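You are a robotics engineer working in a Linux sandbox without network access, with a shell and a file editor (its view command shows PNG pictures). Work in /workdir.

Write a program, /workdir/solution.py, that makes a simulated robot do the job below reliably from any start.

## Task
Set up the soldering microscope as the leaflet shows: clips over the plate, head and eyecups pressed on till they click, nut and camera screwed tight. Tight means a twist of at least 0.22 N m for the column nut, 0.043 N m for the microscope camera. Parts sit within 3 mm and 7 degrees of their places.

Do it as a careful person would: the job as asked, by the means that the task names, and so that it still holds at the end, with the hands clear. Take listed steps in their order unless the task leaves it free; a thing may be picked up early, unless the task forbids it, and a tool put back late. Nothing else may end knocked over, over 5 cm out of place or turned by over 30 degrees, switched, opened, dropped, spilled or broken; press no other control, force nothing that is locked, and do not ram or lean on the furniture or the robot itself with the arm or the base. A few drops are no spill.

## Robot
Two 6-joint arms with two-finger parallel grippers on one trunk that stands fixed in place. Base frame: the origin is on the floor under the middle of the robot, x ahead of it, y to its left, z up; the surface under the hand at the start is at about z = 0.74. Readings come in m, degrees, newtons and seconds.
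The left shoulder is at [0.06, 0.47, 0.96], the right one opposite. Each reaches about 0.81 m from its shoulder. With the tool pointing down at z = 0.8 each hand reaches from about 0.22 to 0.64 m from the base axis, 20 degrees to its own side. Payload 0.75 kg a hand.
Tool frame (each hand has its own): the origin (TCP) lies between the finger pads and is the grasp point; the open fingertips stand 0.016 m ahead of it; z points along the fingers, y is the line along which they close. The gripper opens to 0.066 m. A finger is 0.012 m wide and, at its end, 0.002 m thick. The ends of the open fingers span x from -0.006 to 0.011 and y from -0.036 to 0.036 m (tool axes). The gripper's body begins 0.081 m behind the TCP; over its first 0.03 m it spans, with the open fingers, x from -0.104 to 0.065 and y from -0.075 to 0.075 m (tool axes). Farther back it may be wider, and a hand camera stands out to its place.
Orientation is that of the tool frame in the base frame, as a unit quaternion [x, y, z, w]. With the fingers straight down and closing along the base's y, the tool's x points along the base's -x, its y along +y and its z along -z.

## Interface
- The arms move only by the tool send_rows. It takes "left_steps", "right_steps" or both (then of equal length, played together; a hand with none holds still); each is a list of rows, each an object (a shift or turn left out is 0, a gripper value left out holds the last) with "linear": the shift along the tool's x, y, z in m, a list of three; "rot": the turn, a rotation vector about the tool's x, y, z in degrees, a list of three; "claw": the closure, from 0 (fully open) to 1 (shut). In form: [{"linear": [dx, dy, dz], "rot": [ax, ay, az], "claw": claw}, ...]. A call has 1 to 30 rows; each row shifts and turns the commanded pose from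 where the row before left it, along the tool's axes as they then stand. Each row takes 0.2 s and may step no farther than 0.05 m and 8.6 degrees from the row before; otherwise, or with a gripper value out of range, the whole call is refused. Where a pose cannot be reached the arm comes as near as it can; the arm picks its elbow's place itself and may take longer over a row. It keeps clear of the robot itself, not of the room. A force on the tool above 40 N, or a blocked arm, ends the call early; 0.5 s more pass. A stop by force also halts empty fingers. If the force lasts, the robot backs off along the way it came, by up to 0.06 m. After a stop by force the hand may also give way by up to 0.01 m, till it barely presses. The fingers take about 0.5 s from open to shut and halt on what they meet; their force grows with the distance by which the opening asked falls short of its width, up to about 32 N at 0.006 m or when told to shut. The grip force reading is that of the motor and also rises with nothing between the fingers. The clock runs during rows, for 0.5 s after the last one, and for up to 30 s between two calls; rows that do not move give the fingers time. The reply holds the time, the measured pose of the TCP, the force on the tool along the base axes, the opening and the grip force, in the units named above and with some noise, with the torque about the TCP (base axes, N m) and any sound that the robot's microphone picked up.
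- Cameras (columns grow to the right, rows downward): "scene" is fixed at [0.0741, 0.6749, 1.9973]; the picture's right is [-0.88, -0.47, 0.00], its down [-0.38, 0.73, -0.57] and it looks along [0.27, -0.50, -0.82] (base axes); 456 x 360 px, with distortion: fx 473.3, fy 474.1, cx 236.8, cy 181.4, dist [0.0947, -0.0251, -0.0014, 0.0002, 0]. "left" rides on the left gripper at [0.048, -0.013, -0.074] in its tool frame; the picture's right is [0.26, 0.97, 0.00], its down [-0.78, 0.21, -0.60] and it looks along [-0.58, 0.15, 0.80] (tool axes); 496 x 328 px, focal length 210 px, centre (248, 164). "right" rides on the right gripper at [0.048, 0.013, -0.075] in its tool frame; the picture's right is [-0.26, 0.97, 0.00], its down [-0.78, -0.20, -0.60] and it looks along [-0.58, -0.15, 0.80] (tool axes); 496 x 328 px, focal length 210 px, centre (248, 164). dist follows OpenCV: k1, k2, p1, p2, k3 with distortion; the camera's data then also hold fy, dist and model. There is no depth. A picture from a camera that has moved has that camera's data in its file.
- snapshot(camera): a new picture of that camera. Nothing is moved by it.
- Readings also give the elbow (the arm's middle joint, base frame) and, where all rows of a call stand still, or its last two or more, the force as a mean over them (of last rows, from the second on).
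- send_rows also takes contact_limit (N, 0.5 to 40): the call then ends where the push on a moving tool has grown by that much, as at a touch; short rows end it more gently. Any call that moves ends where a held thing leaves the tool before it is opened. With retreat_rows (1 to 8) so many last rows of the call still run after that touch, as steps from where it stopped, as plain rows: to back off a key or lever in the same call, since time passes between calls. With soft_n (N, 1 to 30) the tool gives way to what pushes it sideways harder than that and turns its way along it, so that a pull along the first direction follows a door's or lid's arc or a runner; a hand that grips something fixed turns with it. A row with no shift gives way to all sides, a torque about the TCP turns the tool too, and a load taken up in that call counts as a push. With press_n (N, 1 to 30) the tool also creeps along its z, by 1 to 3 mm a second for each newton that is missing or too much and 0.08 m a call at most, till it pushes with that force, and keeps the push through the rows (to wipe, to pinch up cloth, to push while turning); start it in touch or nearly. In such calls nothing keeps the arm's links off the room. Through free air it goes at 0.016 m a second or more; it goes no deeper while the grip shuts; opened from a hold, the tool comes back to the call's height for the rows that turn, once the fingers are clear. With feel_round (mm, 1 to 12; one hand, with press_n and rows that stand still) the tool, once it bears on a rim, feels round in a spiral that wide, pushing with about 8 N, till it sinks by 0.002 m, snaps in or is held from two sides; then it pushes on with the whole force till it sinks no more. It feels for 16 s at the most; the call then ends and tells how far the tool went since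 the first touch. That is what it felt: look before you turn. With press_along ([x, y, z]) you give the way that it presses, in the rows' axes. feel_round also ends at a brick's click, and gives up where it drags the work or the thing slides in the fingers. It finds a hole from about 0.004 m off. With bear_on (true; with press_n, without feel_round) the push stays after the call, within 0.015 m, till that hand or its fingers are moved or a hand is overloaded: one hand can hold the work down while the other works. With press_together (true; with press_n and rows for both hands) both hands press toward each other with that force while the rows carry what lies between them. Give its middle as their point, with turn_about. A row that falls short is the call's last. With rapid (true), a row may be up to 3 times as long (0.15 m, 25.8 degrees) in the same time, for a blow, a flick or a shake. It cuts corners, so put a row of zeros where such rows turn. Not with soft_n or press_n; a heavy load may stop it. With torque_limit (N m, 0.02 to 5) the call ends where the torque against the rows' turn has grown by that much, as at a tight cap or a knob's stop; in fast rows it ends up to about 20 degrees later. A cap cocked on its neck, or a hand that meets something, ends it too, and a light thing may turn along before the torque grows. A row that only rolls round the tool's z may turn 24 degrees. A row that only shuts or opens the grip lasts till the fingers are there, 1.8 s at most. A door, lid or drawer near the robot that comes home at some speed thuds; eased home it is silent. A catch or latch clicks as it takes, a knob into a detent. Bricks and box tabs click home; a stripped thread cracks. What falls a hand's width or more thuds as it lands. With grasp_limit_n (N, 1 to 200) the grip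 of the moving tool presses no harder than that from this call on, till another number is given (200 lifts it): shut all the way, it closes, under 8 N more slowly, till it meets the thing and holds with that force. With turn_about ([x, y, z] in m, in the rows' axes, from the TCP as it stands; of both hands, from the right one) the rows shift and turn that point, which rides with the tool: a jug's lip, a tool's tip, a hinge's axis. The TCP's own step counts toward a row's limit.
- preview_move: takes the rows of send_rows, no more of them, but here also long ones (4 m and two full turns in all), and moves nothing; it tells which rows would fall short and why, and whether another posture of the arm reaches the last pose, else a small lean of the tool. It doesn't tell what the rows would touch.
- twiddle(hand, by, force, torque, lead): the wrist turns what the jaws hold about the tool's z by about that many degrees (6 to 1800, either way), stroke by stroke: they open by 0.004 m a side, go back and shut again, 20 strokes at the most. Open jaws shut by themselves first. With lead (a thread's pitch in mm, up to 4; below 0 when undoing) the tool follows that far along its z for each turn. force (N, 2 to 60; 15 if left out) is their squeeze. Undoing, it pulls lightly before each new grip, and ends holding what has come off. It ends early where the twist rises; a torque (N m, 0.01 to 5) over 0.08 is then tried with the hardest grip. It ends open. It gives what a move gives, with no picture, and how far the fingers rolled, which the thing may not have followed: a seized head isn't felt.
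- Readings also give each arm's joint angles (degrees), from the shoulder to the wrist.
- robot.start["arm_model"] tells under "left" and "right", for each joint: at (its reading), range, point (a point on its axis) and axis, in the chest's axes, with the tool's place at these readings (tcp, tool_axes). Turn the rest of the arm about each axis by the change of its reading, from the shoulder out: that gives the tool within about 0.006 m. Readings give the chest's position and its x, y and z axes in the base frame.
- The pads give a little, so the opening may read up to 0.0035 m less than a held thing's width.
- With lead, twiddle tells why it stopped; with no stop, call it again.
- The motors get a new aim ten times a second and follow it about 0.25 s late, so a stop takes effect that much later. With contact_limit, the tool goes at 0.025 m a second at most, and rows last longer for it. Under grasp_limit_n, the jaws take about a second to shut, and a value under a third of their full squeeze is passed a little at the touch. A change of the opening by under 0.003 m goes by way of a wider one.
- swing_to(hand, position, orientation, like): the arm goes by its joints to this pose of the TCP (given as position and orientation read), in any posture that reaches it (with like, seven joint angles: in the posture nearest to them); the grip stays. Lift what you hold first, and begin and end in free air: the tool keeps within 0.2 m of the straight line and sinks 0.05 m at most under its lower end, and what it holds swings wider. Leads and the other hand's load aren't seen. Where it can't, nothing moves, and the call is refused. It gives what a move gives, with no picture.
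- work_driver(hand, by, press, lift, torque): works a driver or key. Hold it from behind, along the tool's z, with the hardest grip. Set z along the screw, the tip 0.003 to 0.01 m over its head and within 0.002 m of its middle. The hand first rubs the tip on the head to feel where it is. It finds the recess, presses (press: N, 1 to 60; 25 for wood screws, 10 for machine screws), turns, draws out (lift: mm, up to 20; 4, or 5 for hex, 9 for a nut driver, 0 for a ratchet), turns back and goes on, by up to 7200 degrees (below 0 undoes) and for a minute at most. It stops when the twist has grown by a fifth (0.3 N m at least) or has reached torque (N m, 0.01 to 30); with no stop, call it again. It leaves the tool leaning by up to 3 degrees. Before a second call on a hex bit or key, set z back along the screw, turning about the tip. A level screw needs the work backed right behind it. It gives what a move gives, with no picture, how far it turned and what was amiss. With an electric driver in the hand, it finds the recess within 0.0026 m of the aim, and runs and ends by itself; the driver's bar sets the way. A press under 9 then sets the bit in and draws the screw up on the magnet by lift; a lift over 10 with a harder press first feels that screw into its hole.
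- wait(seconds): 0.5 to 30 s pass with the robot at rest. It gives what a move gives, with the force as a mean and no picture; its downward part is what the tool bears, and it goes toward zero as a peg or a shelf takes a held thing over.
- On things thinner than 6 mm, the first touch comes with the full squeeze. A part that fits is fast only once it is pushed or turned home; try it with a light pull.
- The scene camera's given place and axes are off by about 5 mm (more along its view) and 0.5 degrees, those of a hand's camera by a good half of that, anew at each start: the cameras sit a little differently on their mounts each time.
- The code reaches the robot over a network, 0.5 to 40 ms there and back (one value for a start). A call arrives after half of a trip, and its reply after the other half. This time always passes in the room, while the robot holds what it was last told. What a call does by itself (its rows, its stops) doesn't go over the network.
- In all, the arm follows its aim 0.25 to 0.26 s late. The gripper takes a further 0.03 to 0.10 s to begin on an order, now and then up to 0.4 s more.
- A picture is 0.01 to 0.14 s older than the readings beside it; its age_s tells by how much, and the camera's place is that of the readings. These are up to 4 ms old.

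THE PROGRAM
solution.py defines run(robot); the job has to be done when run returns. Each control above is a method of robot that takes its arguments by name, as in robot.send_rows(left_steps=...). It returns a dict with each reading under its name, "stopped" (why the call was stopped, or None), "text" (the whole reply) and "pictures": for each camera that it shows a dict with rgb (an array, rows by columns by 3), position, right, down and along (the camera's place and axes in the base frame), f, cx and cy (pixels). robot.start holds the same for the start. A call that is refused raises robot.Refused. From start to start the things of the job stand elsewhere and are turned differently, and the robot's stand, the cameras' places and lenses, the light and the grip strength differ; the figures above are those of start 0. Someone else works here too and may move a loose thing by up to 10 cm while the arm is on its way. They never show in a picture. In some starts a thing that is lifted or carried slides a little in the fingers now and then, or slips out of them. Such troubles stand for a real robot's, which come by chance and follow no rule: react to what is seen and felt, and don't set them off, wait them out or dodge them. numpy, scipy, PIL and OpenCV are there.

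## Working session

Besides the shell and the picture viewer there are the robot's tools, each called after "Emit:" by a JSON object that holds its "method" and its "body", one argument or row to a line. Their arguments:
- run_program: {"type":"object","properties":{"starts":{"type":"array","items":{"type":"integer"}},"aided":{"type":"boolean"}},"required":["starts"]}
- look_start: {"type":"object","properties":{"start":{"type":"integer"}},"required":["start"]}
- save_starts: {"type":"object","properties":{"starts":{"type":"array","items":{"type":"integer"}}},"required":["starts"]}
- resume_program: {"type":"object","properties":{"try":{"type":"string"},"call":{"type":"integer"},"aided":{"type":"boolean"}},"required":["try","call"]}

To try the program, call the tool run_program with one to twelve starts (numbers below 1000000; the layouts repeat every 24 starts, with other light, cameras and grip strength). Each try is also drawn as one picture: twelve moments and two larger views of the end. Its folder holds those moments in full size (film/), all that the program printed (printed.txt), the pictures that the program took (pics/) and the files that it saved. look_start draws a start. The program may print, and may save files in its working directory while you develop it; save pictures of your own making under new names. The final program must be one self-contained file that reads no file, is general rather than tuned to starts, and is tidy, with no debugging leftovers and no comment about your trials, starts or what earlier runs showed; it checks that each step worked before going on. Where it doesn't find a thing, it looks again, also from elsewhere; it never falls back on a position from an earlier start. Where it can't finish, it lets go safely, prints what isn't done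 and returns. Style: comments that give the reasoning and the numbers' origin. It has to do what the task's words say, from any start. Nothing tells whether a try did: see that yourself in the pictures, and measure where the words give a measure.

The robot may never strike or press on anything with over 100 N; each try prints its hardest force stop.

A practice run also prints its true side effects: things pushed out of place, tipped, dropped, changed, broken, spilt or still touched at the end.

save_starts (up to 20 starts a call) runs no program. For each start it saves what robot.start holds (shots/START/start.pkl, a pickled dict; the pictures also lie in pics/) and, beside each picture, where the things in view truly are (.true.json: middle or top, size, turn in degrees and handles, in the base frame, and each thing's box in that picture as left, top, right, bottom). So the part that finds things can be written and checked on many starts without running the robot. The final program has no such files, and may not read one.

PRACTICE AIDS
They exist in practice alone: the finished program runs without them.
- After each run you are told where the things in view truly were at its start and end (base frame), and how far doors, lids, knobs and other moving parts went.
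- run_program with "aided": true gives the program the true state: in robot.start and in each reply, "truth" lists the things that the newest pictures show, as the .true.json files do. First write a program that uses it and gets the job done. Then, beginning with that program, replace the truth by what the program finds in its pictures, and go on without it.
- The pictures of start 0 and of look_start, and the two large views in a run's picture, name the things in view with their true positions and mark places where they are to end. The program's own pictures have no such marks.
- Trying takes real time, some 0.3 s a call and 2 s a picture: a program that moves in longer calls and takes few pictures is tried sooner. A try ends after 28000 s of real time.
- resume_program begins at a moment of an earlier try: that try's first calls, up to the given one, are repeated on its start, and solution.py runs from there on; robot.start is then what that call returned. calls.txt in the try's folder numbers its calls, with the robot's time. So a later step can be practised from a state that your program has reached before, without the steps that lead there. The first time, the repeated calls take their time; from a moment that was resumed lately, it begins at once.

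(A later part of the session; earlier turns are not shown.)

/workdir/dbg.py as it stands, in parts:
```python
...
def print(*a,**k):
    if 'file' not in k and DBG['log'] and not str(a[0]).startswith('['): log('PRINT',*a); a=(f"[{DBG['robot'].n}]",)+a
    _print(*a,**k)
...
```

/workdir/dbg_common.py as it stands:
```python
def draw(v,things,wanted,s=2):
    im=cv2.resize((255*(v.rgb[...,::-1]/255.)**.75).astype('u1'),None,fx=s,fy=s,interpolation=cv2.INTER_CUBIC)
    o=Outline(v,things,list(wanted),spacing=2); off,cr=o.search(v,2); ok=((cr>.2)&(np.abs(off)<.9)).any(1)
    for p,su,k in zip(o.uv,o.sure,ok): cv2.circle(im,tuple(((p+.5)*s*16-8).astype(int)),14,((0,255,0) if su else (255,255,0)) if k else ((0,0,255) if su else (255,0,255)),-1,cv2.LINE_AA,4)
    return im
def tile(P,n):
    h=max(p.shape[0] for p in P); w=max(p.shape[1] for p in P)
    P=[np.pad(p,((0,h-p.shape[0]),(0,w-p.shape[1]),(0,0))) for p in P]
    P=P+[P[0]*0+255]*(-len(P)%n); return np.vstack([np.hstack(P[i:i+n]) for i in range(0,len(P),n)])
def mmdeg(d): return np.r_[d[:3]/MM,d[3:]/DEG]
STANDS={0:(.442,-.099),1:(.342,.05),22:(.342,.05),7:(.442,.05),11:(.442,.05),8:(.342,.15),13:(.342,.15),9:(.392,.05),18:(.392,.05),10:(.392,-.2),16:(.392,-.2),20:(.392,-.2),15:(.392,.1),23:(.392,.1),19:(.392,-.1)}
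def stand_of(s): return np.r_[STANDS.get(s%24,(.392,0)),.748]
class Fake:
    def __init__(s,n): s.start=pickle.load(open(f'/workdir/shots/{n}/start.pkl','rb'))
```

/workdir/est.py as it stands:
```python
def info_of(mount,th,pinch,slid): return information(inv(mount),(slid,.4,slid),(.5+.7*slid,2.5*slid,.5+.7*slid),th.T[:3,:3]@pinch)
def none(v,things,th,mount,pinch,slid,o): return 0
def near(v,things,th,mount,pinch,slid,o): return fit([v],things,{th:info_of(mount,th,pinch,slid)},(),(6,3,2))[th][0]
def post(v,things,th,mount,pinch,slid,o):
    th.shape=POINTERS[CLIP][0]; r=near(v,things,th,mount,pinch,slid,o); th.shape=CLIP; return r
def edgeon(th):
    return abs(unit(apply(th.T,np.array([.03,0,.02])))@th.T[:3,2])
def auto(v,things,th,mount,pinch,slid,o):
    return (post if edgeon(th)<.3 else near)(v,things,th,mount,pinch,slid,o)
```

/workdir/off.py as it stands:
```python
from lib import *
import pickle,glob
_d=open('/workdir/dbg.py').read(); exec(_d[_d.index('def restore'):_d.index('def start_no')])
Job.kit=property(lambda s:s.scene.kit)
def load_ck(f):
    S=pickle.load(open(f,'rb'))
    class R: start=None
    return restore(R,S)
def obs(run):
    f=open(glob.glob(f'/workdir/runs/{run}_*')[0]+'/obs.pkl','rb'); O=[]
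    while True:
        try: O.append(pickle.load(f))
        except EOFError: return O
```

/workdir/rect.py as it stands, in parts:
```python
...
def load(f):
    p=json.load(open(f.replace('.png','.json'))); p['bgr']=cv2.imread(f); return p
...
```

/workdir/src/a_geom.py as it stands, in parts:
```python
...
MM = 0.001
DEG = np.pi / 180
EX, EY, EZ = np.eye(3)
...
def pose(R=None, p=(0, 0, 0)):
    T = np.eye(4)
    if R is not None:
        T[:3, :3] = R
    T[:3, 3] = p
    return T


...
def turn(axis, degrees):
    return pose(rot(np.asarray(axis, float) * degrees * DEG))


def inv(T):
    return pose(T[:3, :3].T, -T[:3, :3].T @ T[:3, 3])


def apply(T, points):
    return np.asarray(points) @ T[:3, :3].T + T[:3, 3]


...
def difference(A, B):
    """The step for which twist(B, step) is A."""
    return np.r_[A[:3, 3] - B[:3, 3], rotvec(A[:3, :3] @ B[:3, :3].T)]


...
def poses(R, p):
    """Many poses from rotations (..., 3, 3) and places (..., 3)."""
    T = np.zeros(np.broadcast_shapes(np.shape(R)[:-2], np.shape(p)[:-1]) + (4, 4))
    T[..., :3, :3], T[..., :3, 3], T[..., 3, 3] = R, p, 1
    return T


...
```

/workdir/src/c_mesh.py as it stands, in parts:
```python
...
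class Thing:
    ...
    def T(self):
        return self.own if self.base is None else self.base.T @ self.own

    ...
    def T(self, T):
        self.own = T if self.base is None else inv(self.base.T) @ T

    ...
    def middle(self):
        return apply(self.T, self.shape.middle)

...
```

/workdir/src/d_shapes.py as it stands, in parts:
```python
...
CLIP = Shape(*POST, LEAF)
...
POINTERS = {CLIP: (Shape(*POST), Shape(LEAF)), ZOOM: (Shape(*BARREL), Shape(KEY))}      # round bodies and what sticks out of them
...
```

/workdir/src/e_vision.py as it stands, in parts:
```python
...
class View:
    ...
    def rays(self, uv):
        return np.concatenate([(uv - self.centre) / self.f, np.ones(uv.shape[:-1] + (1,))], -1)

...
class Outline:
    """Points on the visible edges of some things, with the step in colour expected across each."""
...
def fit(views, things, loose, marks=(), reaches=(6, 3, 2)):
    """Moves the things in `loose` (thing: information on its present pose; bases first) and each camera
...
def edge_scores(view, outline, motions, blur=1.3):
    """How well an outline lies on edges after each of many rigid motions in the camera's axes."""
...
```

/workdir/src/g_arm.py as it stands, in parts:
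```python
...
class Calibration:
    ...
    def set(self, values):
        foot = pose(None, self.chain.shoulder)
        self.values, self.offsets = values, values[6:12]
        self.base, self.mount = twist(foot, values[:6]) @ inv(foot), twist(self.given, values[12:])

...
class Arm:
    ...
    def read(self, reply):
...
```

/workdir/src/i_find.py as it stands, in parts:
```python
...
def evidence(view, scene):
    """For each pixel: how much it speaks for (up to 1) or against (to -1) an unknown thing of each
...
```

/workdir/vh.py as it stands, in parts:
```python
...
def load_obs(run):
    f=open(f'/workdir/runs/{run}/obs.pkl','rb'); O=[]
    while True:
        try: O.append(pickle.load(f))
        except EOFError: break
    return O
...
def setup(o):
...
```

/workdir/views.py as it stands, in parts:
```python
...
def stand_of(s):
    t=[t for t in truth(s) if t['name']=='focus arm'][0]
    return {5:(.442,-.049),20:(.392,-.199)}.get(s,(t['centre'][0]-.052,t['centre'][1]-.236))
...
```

```bash
cd /workdir; cat >> est.py <<'E'
RNG=np.random.default_rng(0)
def multi(pen=.02,base=.3,leaf=.3,N=150,usefit=1,good=2,pitches=(0,-10,10,-22,22),blur=1.0):
  def f(v,things,th,mount,pinch,slid,o):
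    own=th.shape; T0=th.T; P=inv(mount)@pose(None,apply(mount@T0,pinch))   # tool axes at the pinch, in camera axes
    if own is CLIP and edgeon(th)<leaf: th.shape=POINTERS[CLIP][0]
    sig=np.array([slid*MM,.4*MM,slid*MM,(.5+.7*slid)*DEG,2.5*slid*DEG,(.5+.7*slid)*DEG])
    def judged(T,reaches):
        th.T=T; sh,n=fit([v],things,{th:info_of(mount,th,pinch,slid)},(),reaches)[th]
        if not usefit:
            ol=Outline(v,things,[th]); sh=edge_scores(v,ol,np.eye(4)[None],blur)[0] if len(ol.uv) else 0
        d=np.linalg.norm(difference(inv(P)@th.T@inv(T0)@P,np.eye(4))/sig)
        return (sh-base)*n/(n+30)-pen*np.log1p(d*d),sh,th.T
    R=[judged(T0,(4,2,2))]
    if R[0][1]<good:
      for pitch in pitches:
        th.T=P@turn(EY,pitch)@inv(P)@T0; ol=Outline(v,things,[th],most=100)
        if len(ol.uv)<10: continue
        st=RNG.normal(size=(N,6))*np.array([2*MM,.5*MM,2*MM,2.5*DEG,4*DEG,2.5*DEG]); M=P@poses(Rotation.from_rotvec(st[:,3:]).as_matrix(),st[:,:3])@inv(P)
        R.append(judged(M[edge_scores(v,ol,M,1.3).argmax()]@th.T,(3,2)))
    _,sh,th.T=max(R,key=lambda r:r[0]); th.shape=own; return sh
  return f
E
export OMP_NUM_THREADS=1 OPENBLAS_NUM_THREADS=1; python t61.py held_clip.pkl 'multi()' 'multi(pen=.04)' 'multi(N=600,pen=.03)' & python t61.py held_clip.pkl 'multi(usefit=0)' 'multi(usefit=0,pen=.04)' 'multi(leaf=0,pen=.03)' > o2.txt; wait; cat o2.txt
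```

```text
multi() 56s
 stage clip         n 436 mm [1.4 3.9 5.4] deg [ 1.   7.4 23.4] share [34.4 48.7 71.7]
29 bad
multi(pen=.04) 59s
 stage clip         n 436 mm [1.2 3.  5.8] deg [ 0.8  4.8 14.2] share [33.1 46.5 71.3]
19 bad
multi(N=600,pen=.03) 73s
 stage clip         n 436 mm [1.3 3.6 5.4] deg [ 0.8  5.8 12.6] share [34.6 47.7 71.9]
24 bad
multi(usefit=0) 77s
 stage clip         n 436 mm [1.5 4.4 7.3] deg [ 1.2  9.5 25.8] share [26.6 41.4 65.5]
46 bad
multi(usefit=0,pen=.04) 79s
 stage clip         n 436 mm [1.2 3.6 7. ] deg [ 0.9  6.3 22.3] share [25.  39.7 63.6]
26 bad
multi(leaf=0,pen=.03) 60s
 stage clip         n 436 mm [1.3 3.4 5.1] deg [ 0.9  6.2 16.9] share [35.7 47.3 73.3]
27 bad
```

```bash
cd /workdir; export OMP_NUM_THREADS=1 OPENBLAS_NUM_THREADS=1; V=1 python t61.py held_clip.pkl 'multi(pen=.05,N=500)' & python t61.py held_clip.pkl 'multi(pen=.07,N=500)' > o2.txt; wait; cat o2.txt
```

```text
multi(pen=.05,N=500) 65s
 stage clip         n 436 mm [1.1 3.6 5.6] deg [ 0.8  6.  22.5] share [34.4 46.8 70.4]
19 bad
   4_29 e clip 134:1/11/67 138:1/12/45 140:2/12/55 142:1/20/47
   4_43 e clip 149:5/0/65 152:4/1/76 154:3/0/72 158:4/2/75
   4_46 e clip 218:1/9/31 219:2/1/52 222:2/1/55 223:2/1/53 225:0/0/53 227:1/0/51
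   7_26 e clip 192:1/0/54 194:1/0/57 197:1/0/54 200:1/0/55 202:1/1/63 206:2/6/65
   7_26 e clip 239:1/2/74 243:1/0/76 245:1/0/68 250:3/2/80 255:3/5/83 260:6/8/68
   7_26 e clip 304:22/0/58 307:22/1/43 309:17/88/58 313:16/87/39 314:16/87/47
   7_26 e clip 336:5/10/62 339:5/10/52 341:5/7/47 346:6/6/50 351:5/4/53 356:5/3/54
   7_26 e clip 375:1/1/82 378:2/0/79 379:1/0/81 381:0/2/84 385:4/11/76 388:4/13/69
   7_26 e clip 488:1/0/61 491:1/1/56 493:1/0/59 498:1/1/51 503:5/14/52 506:5/12/62
   7_31 e clip 185:4/8/72 189:2/4/65 191:5/11/47 196:7/30/41 197:6/30/36 200:6/22/42
   7_31 e clip 247:2/10/73 251:2/2/70 253:6/5/63 254:6/5/59 259:6/5/61 263:6/5/58
   7_31 e clip 307:4/1/83 311:3/0/69 313:4/0/72 318:3/30/62 323:3/30/59 328:3/30/63
   7_32 e clip 179:1/4/54 182:0/2/65 184:0/5/49 185:1/0/65 190:3/36/11 191:4/36/14
   7_34 e clip 139:2/6/38 140:2/6/39 143:2/6/29 144:2/6/30 146:1/6/14 147:2/6/15
   7_39 e clip 150:2/1/53 153:1/0/80 155:1/0/81 160:3/16/77 163:2/8/65
   7_39 e clip 217:1/1/0 220:2/10/33 222:1/9/35 224:2/1/26
   7_40 e clip 221:6/13/69 224:5/9/53 225:5/8/47 227:5/0/47 228:5/0/50 233:6/9/58
   7_41 e clip 190:3/0/74 191:5/1/80 194:4/1/62 196:4/1/66 198:4/1/63
   7_44 e clip 155:3/22/53 156:3/22/56 158:4/23/50 161:4/23/49 163:4/23/47 165:4/23/51
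multi(pen=.07,N=500) 63s
 stage clip         n 436 mm [1.1 3.5 6.2] deg [ 0.8  8.  27.5] share [28.7 44.9 70.2]
19 bad
```

```bash
cd /workdir; cat > t62.py <<'E'
import sys,re,collections
src=open('vh.py').read(); __name__='x'; exec(src)
R=[]; t0=time.time()
for run in sorted(glob.glob('runs/05[47]_*')):
    run=run[5:]; last=-9
    lf=pickle.load(open(sorted(glob.glob(f'runs/{run}/ck_*.pkl'))[0],'rb')); sc.leaflet.T=lf['leaflet']; sc.trunk.T=lf['trunk']
    for o in load_obs(run):
        if o['n']-last<4: continue
        last=o['n']; v,h=setup(o); tgt=K[o['loose'][0]] if o['loose'] and not h else h
        if tgt is None or tgt.middle[2]>.86: continue
        wrong=[]
        for x in o['truth']:
            ps=[p for p in sc.parts if p.name==x['name']]
            if ps:
                d=min(np.linalg.norm(apply(inv(o['board']),p.middle)+stand_of(int(run.split('start')[1]))-x['centre']) for p in ps)
                if d>.015: wrong.append(x['name'])
        if h: sc.parts.remove(h)
        votes,depth=evidence(v,sc)
        uv=np.stack(np.meshgrid(np.arange(v.size[0]),np.arange(v.size[1])),-1); pts=apply(v.T,v.rays(uv)*depth[...,None])
        close=(np.linalg.norm((pts-tgt.middle)[...,:2],axis=-1)<.1)&(depth>0)
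        A=[]
        for k in range(7):
            m=cv2.morphologyEx(((votes[...,k]>.5)&close).astype('u1'),cv2.MORPH_OPEN,np.ones((9,9))); A.append(((depth/v.f/MM)**2*m).sum())
        R.append((run,o['n'],tgt.name,wrong,np.array(A)))
print(time.time()-t0,len(R)); pickle.dump(R,open('strange.pkl','wb'))
ok=np.array([r[4] for r in R if not r[3]]); print('false >100',(ok>100).sum(0),'>300',(ok>300).sum(0),len(ok))
for r in R:
    if r[3] and r[3]!=['stage clip']: print(r[:4],r[4].round())
E
export OMP_NUM_THREADS=1 OPENBLAS_NUM_THREADS=1; python t62.py > o1.txt & V=1 python t61.py held_rest.pkl 'multi(pen=.04,N=300,good=.75)' > o2.txt; wait; cat o2.txt; head -50 o1.txt
```

```text
multi(pen=.04,N=300,good=.75) 144s
 stage plate        n 81 mm [0.7 1.2 1.5] deg [0.5 0.9 1.1] share [71.  75.2 83.2]
 long spacer        n 84 mm [0.9 1.3 1.4] deg [  0.4   1.  179.1] share [68.8 71.5 79.3]
 focus arm          n 88 mm [0.8 1.3 1.5] deg [0.5 0.8 1.4] share [55.7 58.3 65.7]
 red collar         n 76 mm [0.8 1.5 1.6] deg [1.  2.4 2.7] share [57.4 60.5 72. ]
 column nut         n 72 mm [0.8 1.5 1.7] deg [0.4 0.8 1.8] share [58.4 66.6 79.2]
 ring light         n 68 mm [1.2 2.2 2.8] deg [0.5 0.7 0.8] share [73.  78.2 84.9]
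 zoom body          n 104 mm [1.1 2.2 2.5] deg [0.3 0.7 1.3] share [61.4 62.8 68.4]
 microscope head    n 76 mm [1.  2.2 3.6] deg [0.5 0.9 1.4] share [37.4 59.8 69.9]
 eyepiece           n 145 mm [1.1 2.4 3.2] deg [0.6 1.7 3. ] share [61.1 63.8 70.6]
 eyecup             n 136 mm [1.2 2.5 2.8] deg [0.8 1.7 2.3] share [71.1 73.6 80.4]
 camera adapter     n 64 mm [1.  2.1 2.4] deg [0.3 0.9 1.5] share [63.9 66.2 78.1]
 microscope camera  n 72 mm [1.2 2.  2.5] deg [0.5 1.4 2.5] share [73.1 75.2 80.9]
10 bad
   4_29 epiece 791:2/3/67 794:4/1/69 796:3/1/64 801:3/1/63
   7_28 collar 628:3/12/67 632:0/0/74 634:1/1/64 636:1/0/66
   7_33 e head 671:1/1/71 674:4/1/75 676:4/1/74 679:4/0/75
   7_33 epiece 702:2/3/60 705:4/0/68 707:4/0/66 712:3/0/56
   7_33 epiece 731:2/1/64 734:3/1/73 736:3/1/67 742:4/1/66
   7_34 epiece 841:1/5/63 844:1/2/71 846:2/0/71 851:1/1/65
   7_39 camera 1087:1/2/81 1091:4/1/73 1093:2/3/67 1098:1/1/71
   7_40 spacer 276:1/1/82 280:0/178/85 282:1/180/89 287:1/180/85
   7_40 e head 630:6/3/34 631:5/4/33 634:0/0/60 636:1/0/70
   7_41 spacer 278:1/2/84 281:1/176/90 283:1/179/90 288:1/180/78
159.5114185810089 1241
false >100 [37 40  0  0  0  0  0] >300 [21  3  0  0  0  0  0] 1079
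('054_start29', 313, 'focus arm', ['focus arm']) [2411.   69.    0.    0.    0.    0.    0.]
('054_start29', 331, 'focus arm', ['focus arm']) [1652.  895.    0.    0.    0.    0.    0.]
('057_start26', 91, 'stage plate', ['microscope head']) [  0. 246.   0.   0.   0.   0.   0.]
('057_start26', 99, 'stage plate', ['microscope head']) [  0. 175.   0.   0.   0.   0.   0.]
('057_start26', 128, 'stage plate', ['microscope head']) [ 0. 35.  0.  0.  0.  0.  0.]
('057_start26', 135, 'stage plate', ['microscope head']) [0. 0. 0. 0. 0. 0. 0.]
('057_start26', 140, 'stage plate', ['microscope head']) [57.  0.  0.  0.  0.  0.  0.]
('057_start26', 145, 'stage plate', ['microscope head']) [0. 0. 0. 0. 0. 0. 0.]
('057_start26', 149, 'stage plate', ['microscope head']) [27.  0.  0.  0.  0.  0.  0.]
('057_start26', 154, 'stage clip', ['microscope head']) [841.   0.   0.   0.   0.   0.   0.]
('057_start26', 161, 'stage clip', ['microscope head']) [578.   0.   0.   0.   0.   0.   0.]
('057_start26', 166, 'stage clip', ['microscope head']) [0. 0. 0. 0. 0. 0. 0.]
('057_start26', 170, 'stage clip', ['microscope head']) [0. 0. 0. 0. 0. 0. 0.]
('057_start26', 174, 'stage clip', ['microscope head']) [0. 0. 0. 0. 0. 0. 0.]
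('057_start26', 180, 'stage clip', ['microscope head']) [0. 0. 0. 0. 0. 0. 0.]
('057_start26', 192, 'stage clip', ['microscope head']) [0. 0. 0. 0. 0. 0. 0.]
('057_start26', 197, 'stage clip', ['microscope head']) [0. 0. 0. 0. 0. 0. 0.]
('057_start26', 202, 'stage clip', ['microscope head']) [0. 0. 0. 0. 0. 0. 0.]
('057_start26', 206, 'stage clip', ['microscope head']) [0. 0. 0. 0. 0. 0. 0.]
('057_start26', 210, 'stage clip', ['microscope head']) [0. 0. 0. 0. 0. 0. 0.]
('057_start26', 230, 'stage clip', ['microscope head']) [0. 0. 0. 0. 0. 0. 0.]
('057_start26', 239, 'stage clip', ['microscope head']) [0. 0. 0. 0. 0. 0. 0.]
('057_start26', 243, 'stage clip', ['microscope head']) [0. 0. 0. 0. 0. 0. 0.]
('057_start26', 250, 'stage clip', ['microscope head']) [0. 0. 0. 0. 0. 0. 0.]
('057_start26', 255, 'stage clip', ['microscope head']) [0. 0. 0. 0. 0. 0. 0.]
('057_start26', 260, 'stage clip', ['microscope head']) [0. 0. 0. 0. 0. 0. 0.]
('057_start26', 264, 'stage clip', ['microscope head']) [0. 0. 0. 0. 0. 0. 0.]
('057_start26', 294, 'stage clip', ['microscope head']) [187.   0.   0.   0.   0.   0.   0.]
('057_start26', 298, 'stage clip', ['stage clip', 'microscope head']) [223.   0.   0.   0.   0.   0.   0.]
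('057_start26', 304, 'stage clip', ['stage clip', 'stage clip', 'microscope head']) [309.   0.   0.   0.   0.   0.   0.]
('057_start26', 309, 'stage clip', ['stage clip', 'stage clip', 'microscope head']) [0. 0. 0. 0. 0. 0. 0.]
('057_start26', 313, 'stage clip', ['microscope head']) [0. 0. 0. 0. 0. 0. 0.]
('057_start26', 318, 'stage clip', ['stage clip', 'microscope head']) [0. 0. 0. 0. 0. 0. 0.]
('057_start26', 326, 'stage clip', ['stage clip', 'microscope head']) [0. 0. 0. 0. 0. 0. 0.]
('057_start26', 330, 'stage clip', ['stage clip', 'microscope head']) [0. 0. 0. 0. 0. 0. 0.]
('057_start26', 336, 'stage clip', ['stage clip', 'microscope head']) [0. 0. 0. 0. 0. 0. 0.]
('057_start26', 341, 'stage clip', ['stage clip', 'microscope head']) [0. 0. 0. 0. 0. 0. 0.]
('057_start26', 346, 'stage clip', ['stage clip', 'microscope head']) [0. 0. 0. 0. 0. 0. 0.]
('057_start26', 351, 'stage clip', ['stage clip', 'microscope head']) [0. 0. 0. 0. 0. 0. 0.]
('057_start26', 356, 'stage clip', ['stage clip', 'microscope head']) [0. 0. 0. 0. 0. 0. 0.]
('057_start26', 360, 'stage clip', ['stage clip', 'microscope head']) [0. 0. 0. 0. 0. 0. 0.]
('057_start26', 366, 'stage clip', ['stage clip', 'microscope head']) [0. 0. 0. 0. 0. 0. 0.]
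('057_start26', 375, 'stage clip', ['stage clip', 'microscope head']) [0. 0. 0. 0. 0. 0. 0.]
('057_start26', 379, 'stage clip', ['stage clip', 'microscope head']) [0. 0. 0. 0. 0. 0. 0.]
('057_start26', 385, 'stage clip', ['microscope head']) [0. 0. 0. 0. 0. 0. 0.]
('057_start26', 392, 'stage clip', ['microscope head']) [0. 0. 0. 0. 0. 0. 0.]
('057_start26', 425, 'stage clip', ['microscope head']) [0. 0. 0. 0. 0. 0. 0.]
('057_start26', 429, 'stage clip', ['microscope head']) [0. 0. 0. 0. 0. 0. 0.]
```

```bash
cd /workdir; cat > e.py <<'E'
import pickle,collections,numpy as np
R=pickle.load(open('strange.pkl','rb')); D=collections.defaultdict(list)
for r in R:
    for w in set(r[3]):
        if w!='stage clip': D[r[0],w].append((r[1],int(r[4][1:].max()),int(r[4][0])))
for k,v in D.items(): print(k,v[0][0],v[-1][0],len(v),[x for x in v if x[1]>300 or x[2]>800][:5])
print([(r[0][2:],r[1],r[2],r[4][:2].round()) for r in R if not r[3] and (r[4][1]>250 or r[4][0]>700)])
E
python e.py
```

```text
('054_start29', 'focus arm') 313 331 2 [(313, 68, 2410), (331, 895, 1652)]
('057_start26', 'microscope head') 91 522 55 [(154, 0, 841)]
('057_start28', 'ring light') 141 901 51 [(141, 948, 0), (153, 1793, 0), (181, 1877, 0), (304, 0, 1107), (314, 1497, 0)]
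('057_start33', 'focus arm') 91 282 33 [(196, 0, 3291), (205, 0, 979)]
('057_start45', 'stage plate') 103 103 1 [(103, 1639, 0)]
[('4_start29', 142, 'stage clip', array([1967.,    0.], dtype=float32)), ('4_start37', 98, 'stage plate', array([  0., 812.], dtype=float32)), ('4_start43', 162, 'stage clip', array([1026.,   22.], dtype=float32)), ('4_start43', 200, 'stage clip', array([1238.,    0.], dtype=float32)), ('7_start40', 146, 'stage clip', array([505., 389.], dtype=float32)), ('7_start40', 150, 'stage clip', array([1283.,    0.], dtype=float32)), ('7_start44', 98, 'stage plate', array([  0., 259.], dtype=float32)), ('7_start70', 124, 'stage plate', array([  0., 340.], dtype=float32)), ('7_start70', 179, 'stage clip', array([710.,   0.], dtype=float32)), ('7_start70', 192, 'stage clip', array([738.,   0.], dtype=float32)), ('7_start70', 1064, 'microscope camera', array([856.,   0.], dtype=float32)), ('7_start70', 1072, 'microscope camera', array([751.,   0.], dtype=float32)), ('7_start70', 1100, 'microscope camera', array([862.,   0.], dtype=float32)), ('7_start70', 1108, 'microscope camera', array([743.,   0.], dtype=float32))]
```

```bash
cd /workdir; cp -r src old/src_1500; cat src/h_survey.py; cat ed.py
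```

```text
# ---------------------------------------------------------------- a first look round

WORK_X, WORK_Y = (-0.19, 0.38), (-0.59, 0.59)           # the bench within the arms' reach, in the board's axes


def sweep(T, xs, ys, yaws, score):
    """Slides a pose over the table to where it scores best, on a coarse grid and then on a fine one."""
    for fine in (False, True):
        tried = grid(xs, ys, yaws)
        places = poses(turns(EZ, tried[:, 2])[:, :3, :3] @ T[:3, :3], T[:3, 3] + tried * [1, 1, 0])
        T = places[score(T, places, fine).argmax()]
        xs, ys, yaws = (np.linspace(-1.5, 1.5, 13) * (line[1] - line[0]) for line in (xs, ys, yaws))
    return T


def find_board(views, scene):
    """The board with the stand, by their edges in the scene camera's pictures; an arm may hide them in any one.
    Returns the share of those edges that the best picture shows."""
    def score(T, places, fine):
        scene.set_board(T)
        outline = Outline(views[0], [scene.trunk] + scene.fixed, scene.marks, spacing=3, most=40)
        motions = inv(views[0].T) @ places @ inv(T) @ views[0].T
        return sum(np.maximum(edge_scores(view, outline, motions, 1.2 if fine else 2.5), 0) ** 2 for view in views)

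    scene.set_board(sweep(shift(0.42, 0, TABLE_Z + BOARD_THICKNESS), np.arange(-.16, .17, .012), np.arange(-.36, .37, .012),
                          np.arange(-30, 31, 2.5), score))
    found = [np.array(list(fit([view], scene.things, {}, scene.marks, (2,)).values())) for view in views]
    return max(np.average(one[:, 0], weights=one[:, 1] + 1) for one in found)


def find_leaflet(views, scene):
    """The leaflet behind the board: where the pictures are bright just within its outline and less so just outside.
    An arm may hide it from any one camera, so all pictures count."""
    ups, acrosses = np.linspace(25, 270, 7), np.linspace(-190, 190, 8)

    def outline(grown):
        points = np.vstack([grid([0], [-210 - grown, 210 + grown], ups), grid([0], acrosses, [-grown, 297 + grown])])
        return apply(turn(EY, 30), points * MM)

    def score(_, places, fine):
        total = np.zeros(len(places))
        for view in views:
            red = view.smooth(1)[..., 0]                # the blue table is dark in it
            paper, seen = np.minimum(red / np.quantile(red, 0.97), 1), inv(view.T) @ places
            within, outside = (view.pixels(carry(seen, outline(k * (4 if fine else 10)))) for k in (-1, 1))
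            total += ((lookup(paper, within) - lookup(paper, outside)) * view.inside(within) * view.inside(outside)).sum(1)
        return total

    scene.leaflet.T = sweep(scene.board.T @ at(180, 300, -8), np.arange(-.03, .13, .015), np.arange(-.24, .25, .015),
                            np.arange(-24, 25, 3), score)


def in_sight(arm, q, points):
    """Which points the hand's camera would show in these postures, with their offsets from it."""
    cameras = arm.cal.tool(q) @ arm.cal.mount
    offsets = points - cameras[:, None, :3, 3]
    local = offsets @ cameras[:, :3, :3]
    u, v = (local[..., k] / np.maximum(local[..., 2], 1e-4) for k in (0, 1))
    # The open fingers leave free the picture's top and a strip down its middle.
    free = (v < -0.28) | (np.abs(u) < 0.24)
    return free & (np.abs(u) < 1.1) & (np.abs(v) < 0.72) & (local[..., 2] > 0.04), offsets


def outlooks(arm, centres, distances, rng):
    """Free postures from which the hand's camera looks at these points from various sides."""
    count = len(centres)
    outward = np.degrees(np.arctan2(*(centres - arm.chain.shoulder)[:, 1::-1].T))
    T = (turns(EZ, outward + rng.uniform(-70, 70, count)) @ turns(EY, 180 - rng.uniform(-15, 55, count))
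         @ turns(EZ, rng.uniform(-100, 100, count)))
    ray = arm.cal.mount[:3, :3] @ unit([0, -0.45, 1])
    T[:, :3, 3] = centres - np.einsum("nij,nj->ni", T[:, :3, :3], arm.cal.mount[:3, 3] + np.outer(distances, ray))
    q = arm.angles(T)
    return q[(arm.room(q) > 8) & (np.abs(q[:, 3]) < 80 * DEG) & (np.abs(q[:, 5]) < 130 * DEG)]


def plan_survey(arms, scene, spots, views, count, distances, rng):
    """Postures that, added to some views, see each of the spots from near by and from several sides."""
    def sightings(arm, q):
        seen, offsets = in_sight(arm, q, spots)
        far, ray = np.linalg.norm(offsets, axis=2), unit(offsets)
        return (np.eye(3) - ray[..., None] * ray[..., None, :]) * (seen * (0.3 / np.maximum(far, 0.2)) ** 3)[..., None, None]

    options, gains, balls = [], [], hand_balls(Arm.WIDEST)
    for arm in arms:
        q = outlooks(arm, spots[rng.integers(len(spots), size=2500)], rng.uniform(*distances, 2500), rng)
        # Parts may stand anywhere: the hand stays 25 mm above the tallest.
        q = q[(carry(arm.cal.tool(q), balls[:, :3])[..., 2] - balls[:, 3]).min(1) > TABLE_Z + 0.123][:300]
        q = q[arm.gaps(q, Arm.WIDEST) > 25 * MM]
        gains.append(sightings(arm, q))
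        options += [(arm, posture) for posture in q]
    gains, chosen = np.concatenate(gains), []
    known = sum((sightings(view.arm, view.q[None])[0] for view in views), np.tile(0.3 * np.eye(3), (len(spots), 1, 1)))
    for _ in range(min(count, len(options))):
        best = np.trace(np.linalg.inv(known + gains), axis1=2, axis2=3).sum(1).argmin()
        known, gains[best] = known + gains[best], 0
        chosen.append(options[best])
    return chosen


def in_turn(postures, start):
    """Orders postures so that each is near the one before."""
    left, ordered = list(postures), []
    while left:
        start = left.pop(int(np.argmin([np.abs(q - start).max() for q in left])))
        ordered.append(start)
    return ordered


def orient(view, scene):
    """Fits a hand camera's pose to the board and the stand, and teaches its arm. Returns whether that worked."""
    view.arm.expect(view)
    doubt = 2.5 * np.degrees(np.sqrt(np.diag(np.linalg.inv(view.info))[3:].max()))
    if doubt > 1.5:
        aim_camera(view, scene.things, scene.marks, min(np.ceil(doubt) + 1, 8))
    view.info = np.linalg.inv(np.linalg.inv(view.info) + 25 * UNMODELLED)
    found = fit([view], scene.things, {}, scene.marks, (8, 5, 3, 2) if doubt > 1.5 else (5, 3, 2))
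    share, count = np.array(list(found.values())).T
    good = count.sum() > 60 and share @ count > 0.45 * count.sum()
    if good:
        view.arm.cal.learn([view])
    return good


def tour(scene, planned):
    """Takes a picture from each planned posture."""
    views = []
    for arm in sorted(scene.arms, key=lambda arm: arm.parked):
        for k, posture in enumerate(in_turn([q for owner, q in planned if owner is arm], arm.q)):
            try:
                scene.use(arm).travel(posture, anchored=k == 0)
            except NoWay:
                continue
            views.append(arm.look())
            orient(views[-1], scene)
    for view in views:
        view.arm.expect(view)
        view.info = None
    return views


def find_trunk(views, scene):
    """The scene's axes are those in which the scene camera has placed the board, some 20 mm off the base's.
    The arms' feet and then the beam's edges tell where the trunk stands in them."""
    scene.trunk.T = pose(None, scene.chest + np.mean([arm.cal.values[:3] for arm in scene.arms], 0))
    fit(views, scene.things, {scene.trunk: information(scene.trunk.T, (8, 0.1, 1), (0.01, 0.01, 0.5))}, (), (12, 8, 4, 2))


def bench_spots(scene):
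    spots = apply(scene.board.T, grid(np.arange(*WORK_X, .045)[:-1] + .03, np.arange(*WORK_Y, .045)[:-2] + .05, [0.02]))
    near = np.min([np.linalg.norm(spots - arm.chain.shoulder, axis=1) for arm in scene.arms], 0) < 0.74
    return spots[near & (scene.clearance(spots[:, None] + 0.08 * EZ, 0.04, [scene.stand] + scene.parts) > 0)]


def overview(robot, scene):
    """Places board and leaflet by the scene camera, with the arms in other postures until the board shows.
    A board that is in sight shows a third of its edges at least, one fitted to an arm half of that."""
    views = [View(robot.start["pictures"]["scene"])]
    find_board(views, scene)
    find_leaflet(views, scene)
    for swing in (0, 35, 70):
        for arm in scene.arms:
            arm.travel(arm.parking + np.r_[np.sign(arm.parking[0]) * swing * DEG, np.zeros(5)])
        views.append(View(robot.snapshot(camera="scene")["pictures"]["scene"]))
        if find_board(views, scene) > 0.3:
            find_leaflet(views, scene)
            return views
    raise Trouble("the stand is nowhere to be seen")


def first_survey(robot, scene, rng):
    """Pictures of the whole bench from the hands' cameras, which are calibrated on the way."""
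    overviews, planned = overview(robot, scene), []
    for arm in scene.arms:
        # The stand has the most edges, so the first looks go to it, from sides as different as may be.
        q = outlooks(arm, np.tile(apply(scene.stand.T, [-0.03, 0, 0.02]), (600, 1)), rng.uniform(0.27, 0.33, 600), rng)
        q = q[(arm.gaps(q, Arm.WIDEST) > 29 * MM) & (arm.cal.tool(q)[:, 2, 3] > TABLE_Z + 0.18)]
        planned += [(arm, q[k]) for k in (np.abs(q[:, 5]).argmin(), q[:, 5].argmin(), q[:, 5].argmax())]
    views = tour(scene, planned)
    find_trunk(views, scene)
    find_leaflet(overviews + views, scene)
    views += tour(scene, plan_survey(scene.arms, scene, bench_spots(scene), views, 16, (0.24, 0.36), rng))
    for view in views:
        orient(view, scene)
    for view in views:
        view.arm.expect(view)
        view.info = None
    find_trunk(views, scene)
    find_leaflet(views, scene)
    fit(views, scene.things, {scene.leaflet: information(scene.leaflet.T, (15, 15, 2), (0.5, 1.5, 3))}, (), (12, 8, 4, 2))
    return views
import glob
def path(f):
    if '/' in f or f.endswith('.py'): return f
    L=[x for x in sorted(glob.glob('/workdir/src/*.py')) if x.split('/')[-1].startswith(f if '_' in f else f+'_')]; assert len(L)==1,(f,L); return L[0]
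def sub(f,a,b,n=1):
    f=path(f); s=open(f).read(); assert s.count(a)>=1,(f,a); assert n==0 or s.count(a)==n,(f,a,s.count(a)); open(f,'w').write(s.replace(a,b))
def cut(f,a,b,new=''):
    f=path(f); s=open(f).read(); i=s.index(a); j=s.index(b,i+1) if b else len(s); open(f,'w').write(s[:i]+new+s[j:])
```

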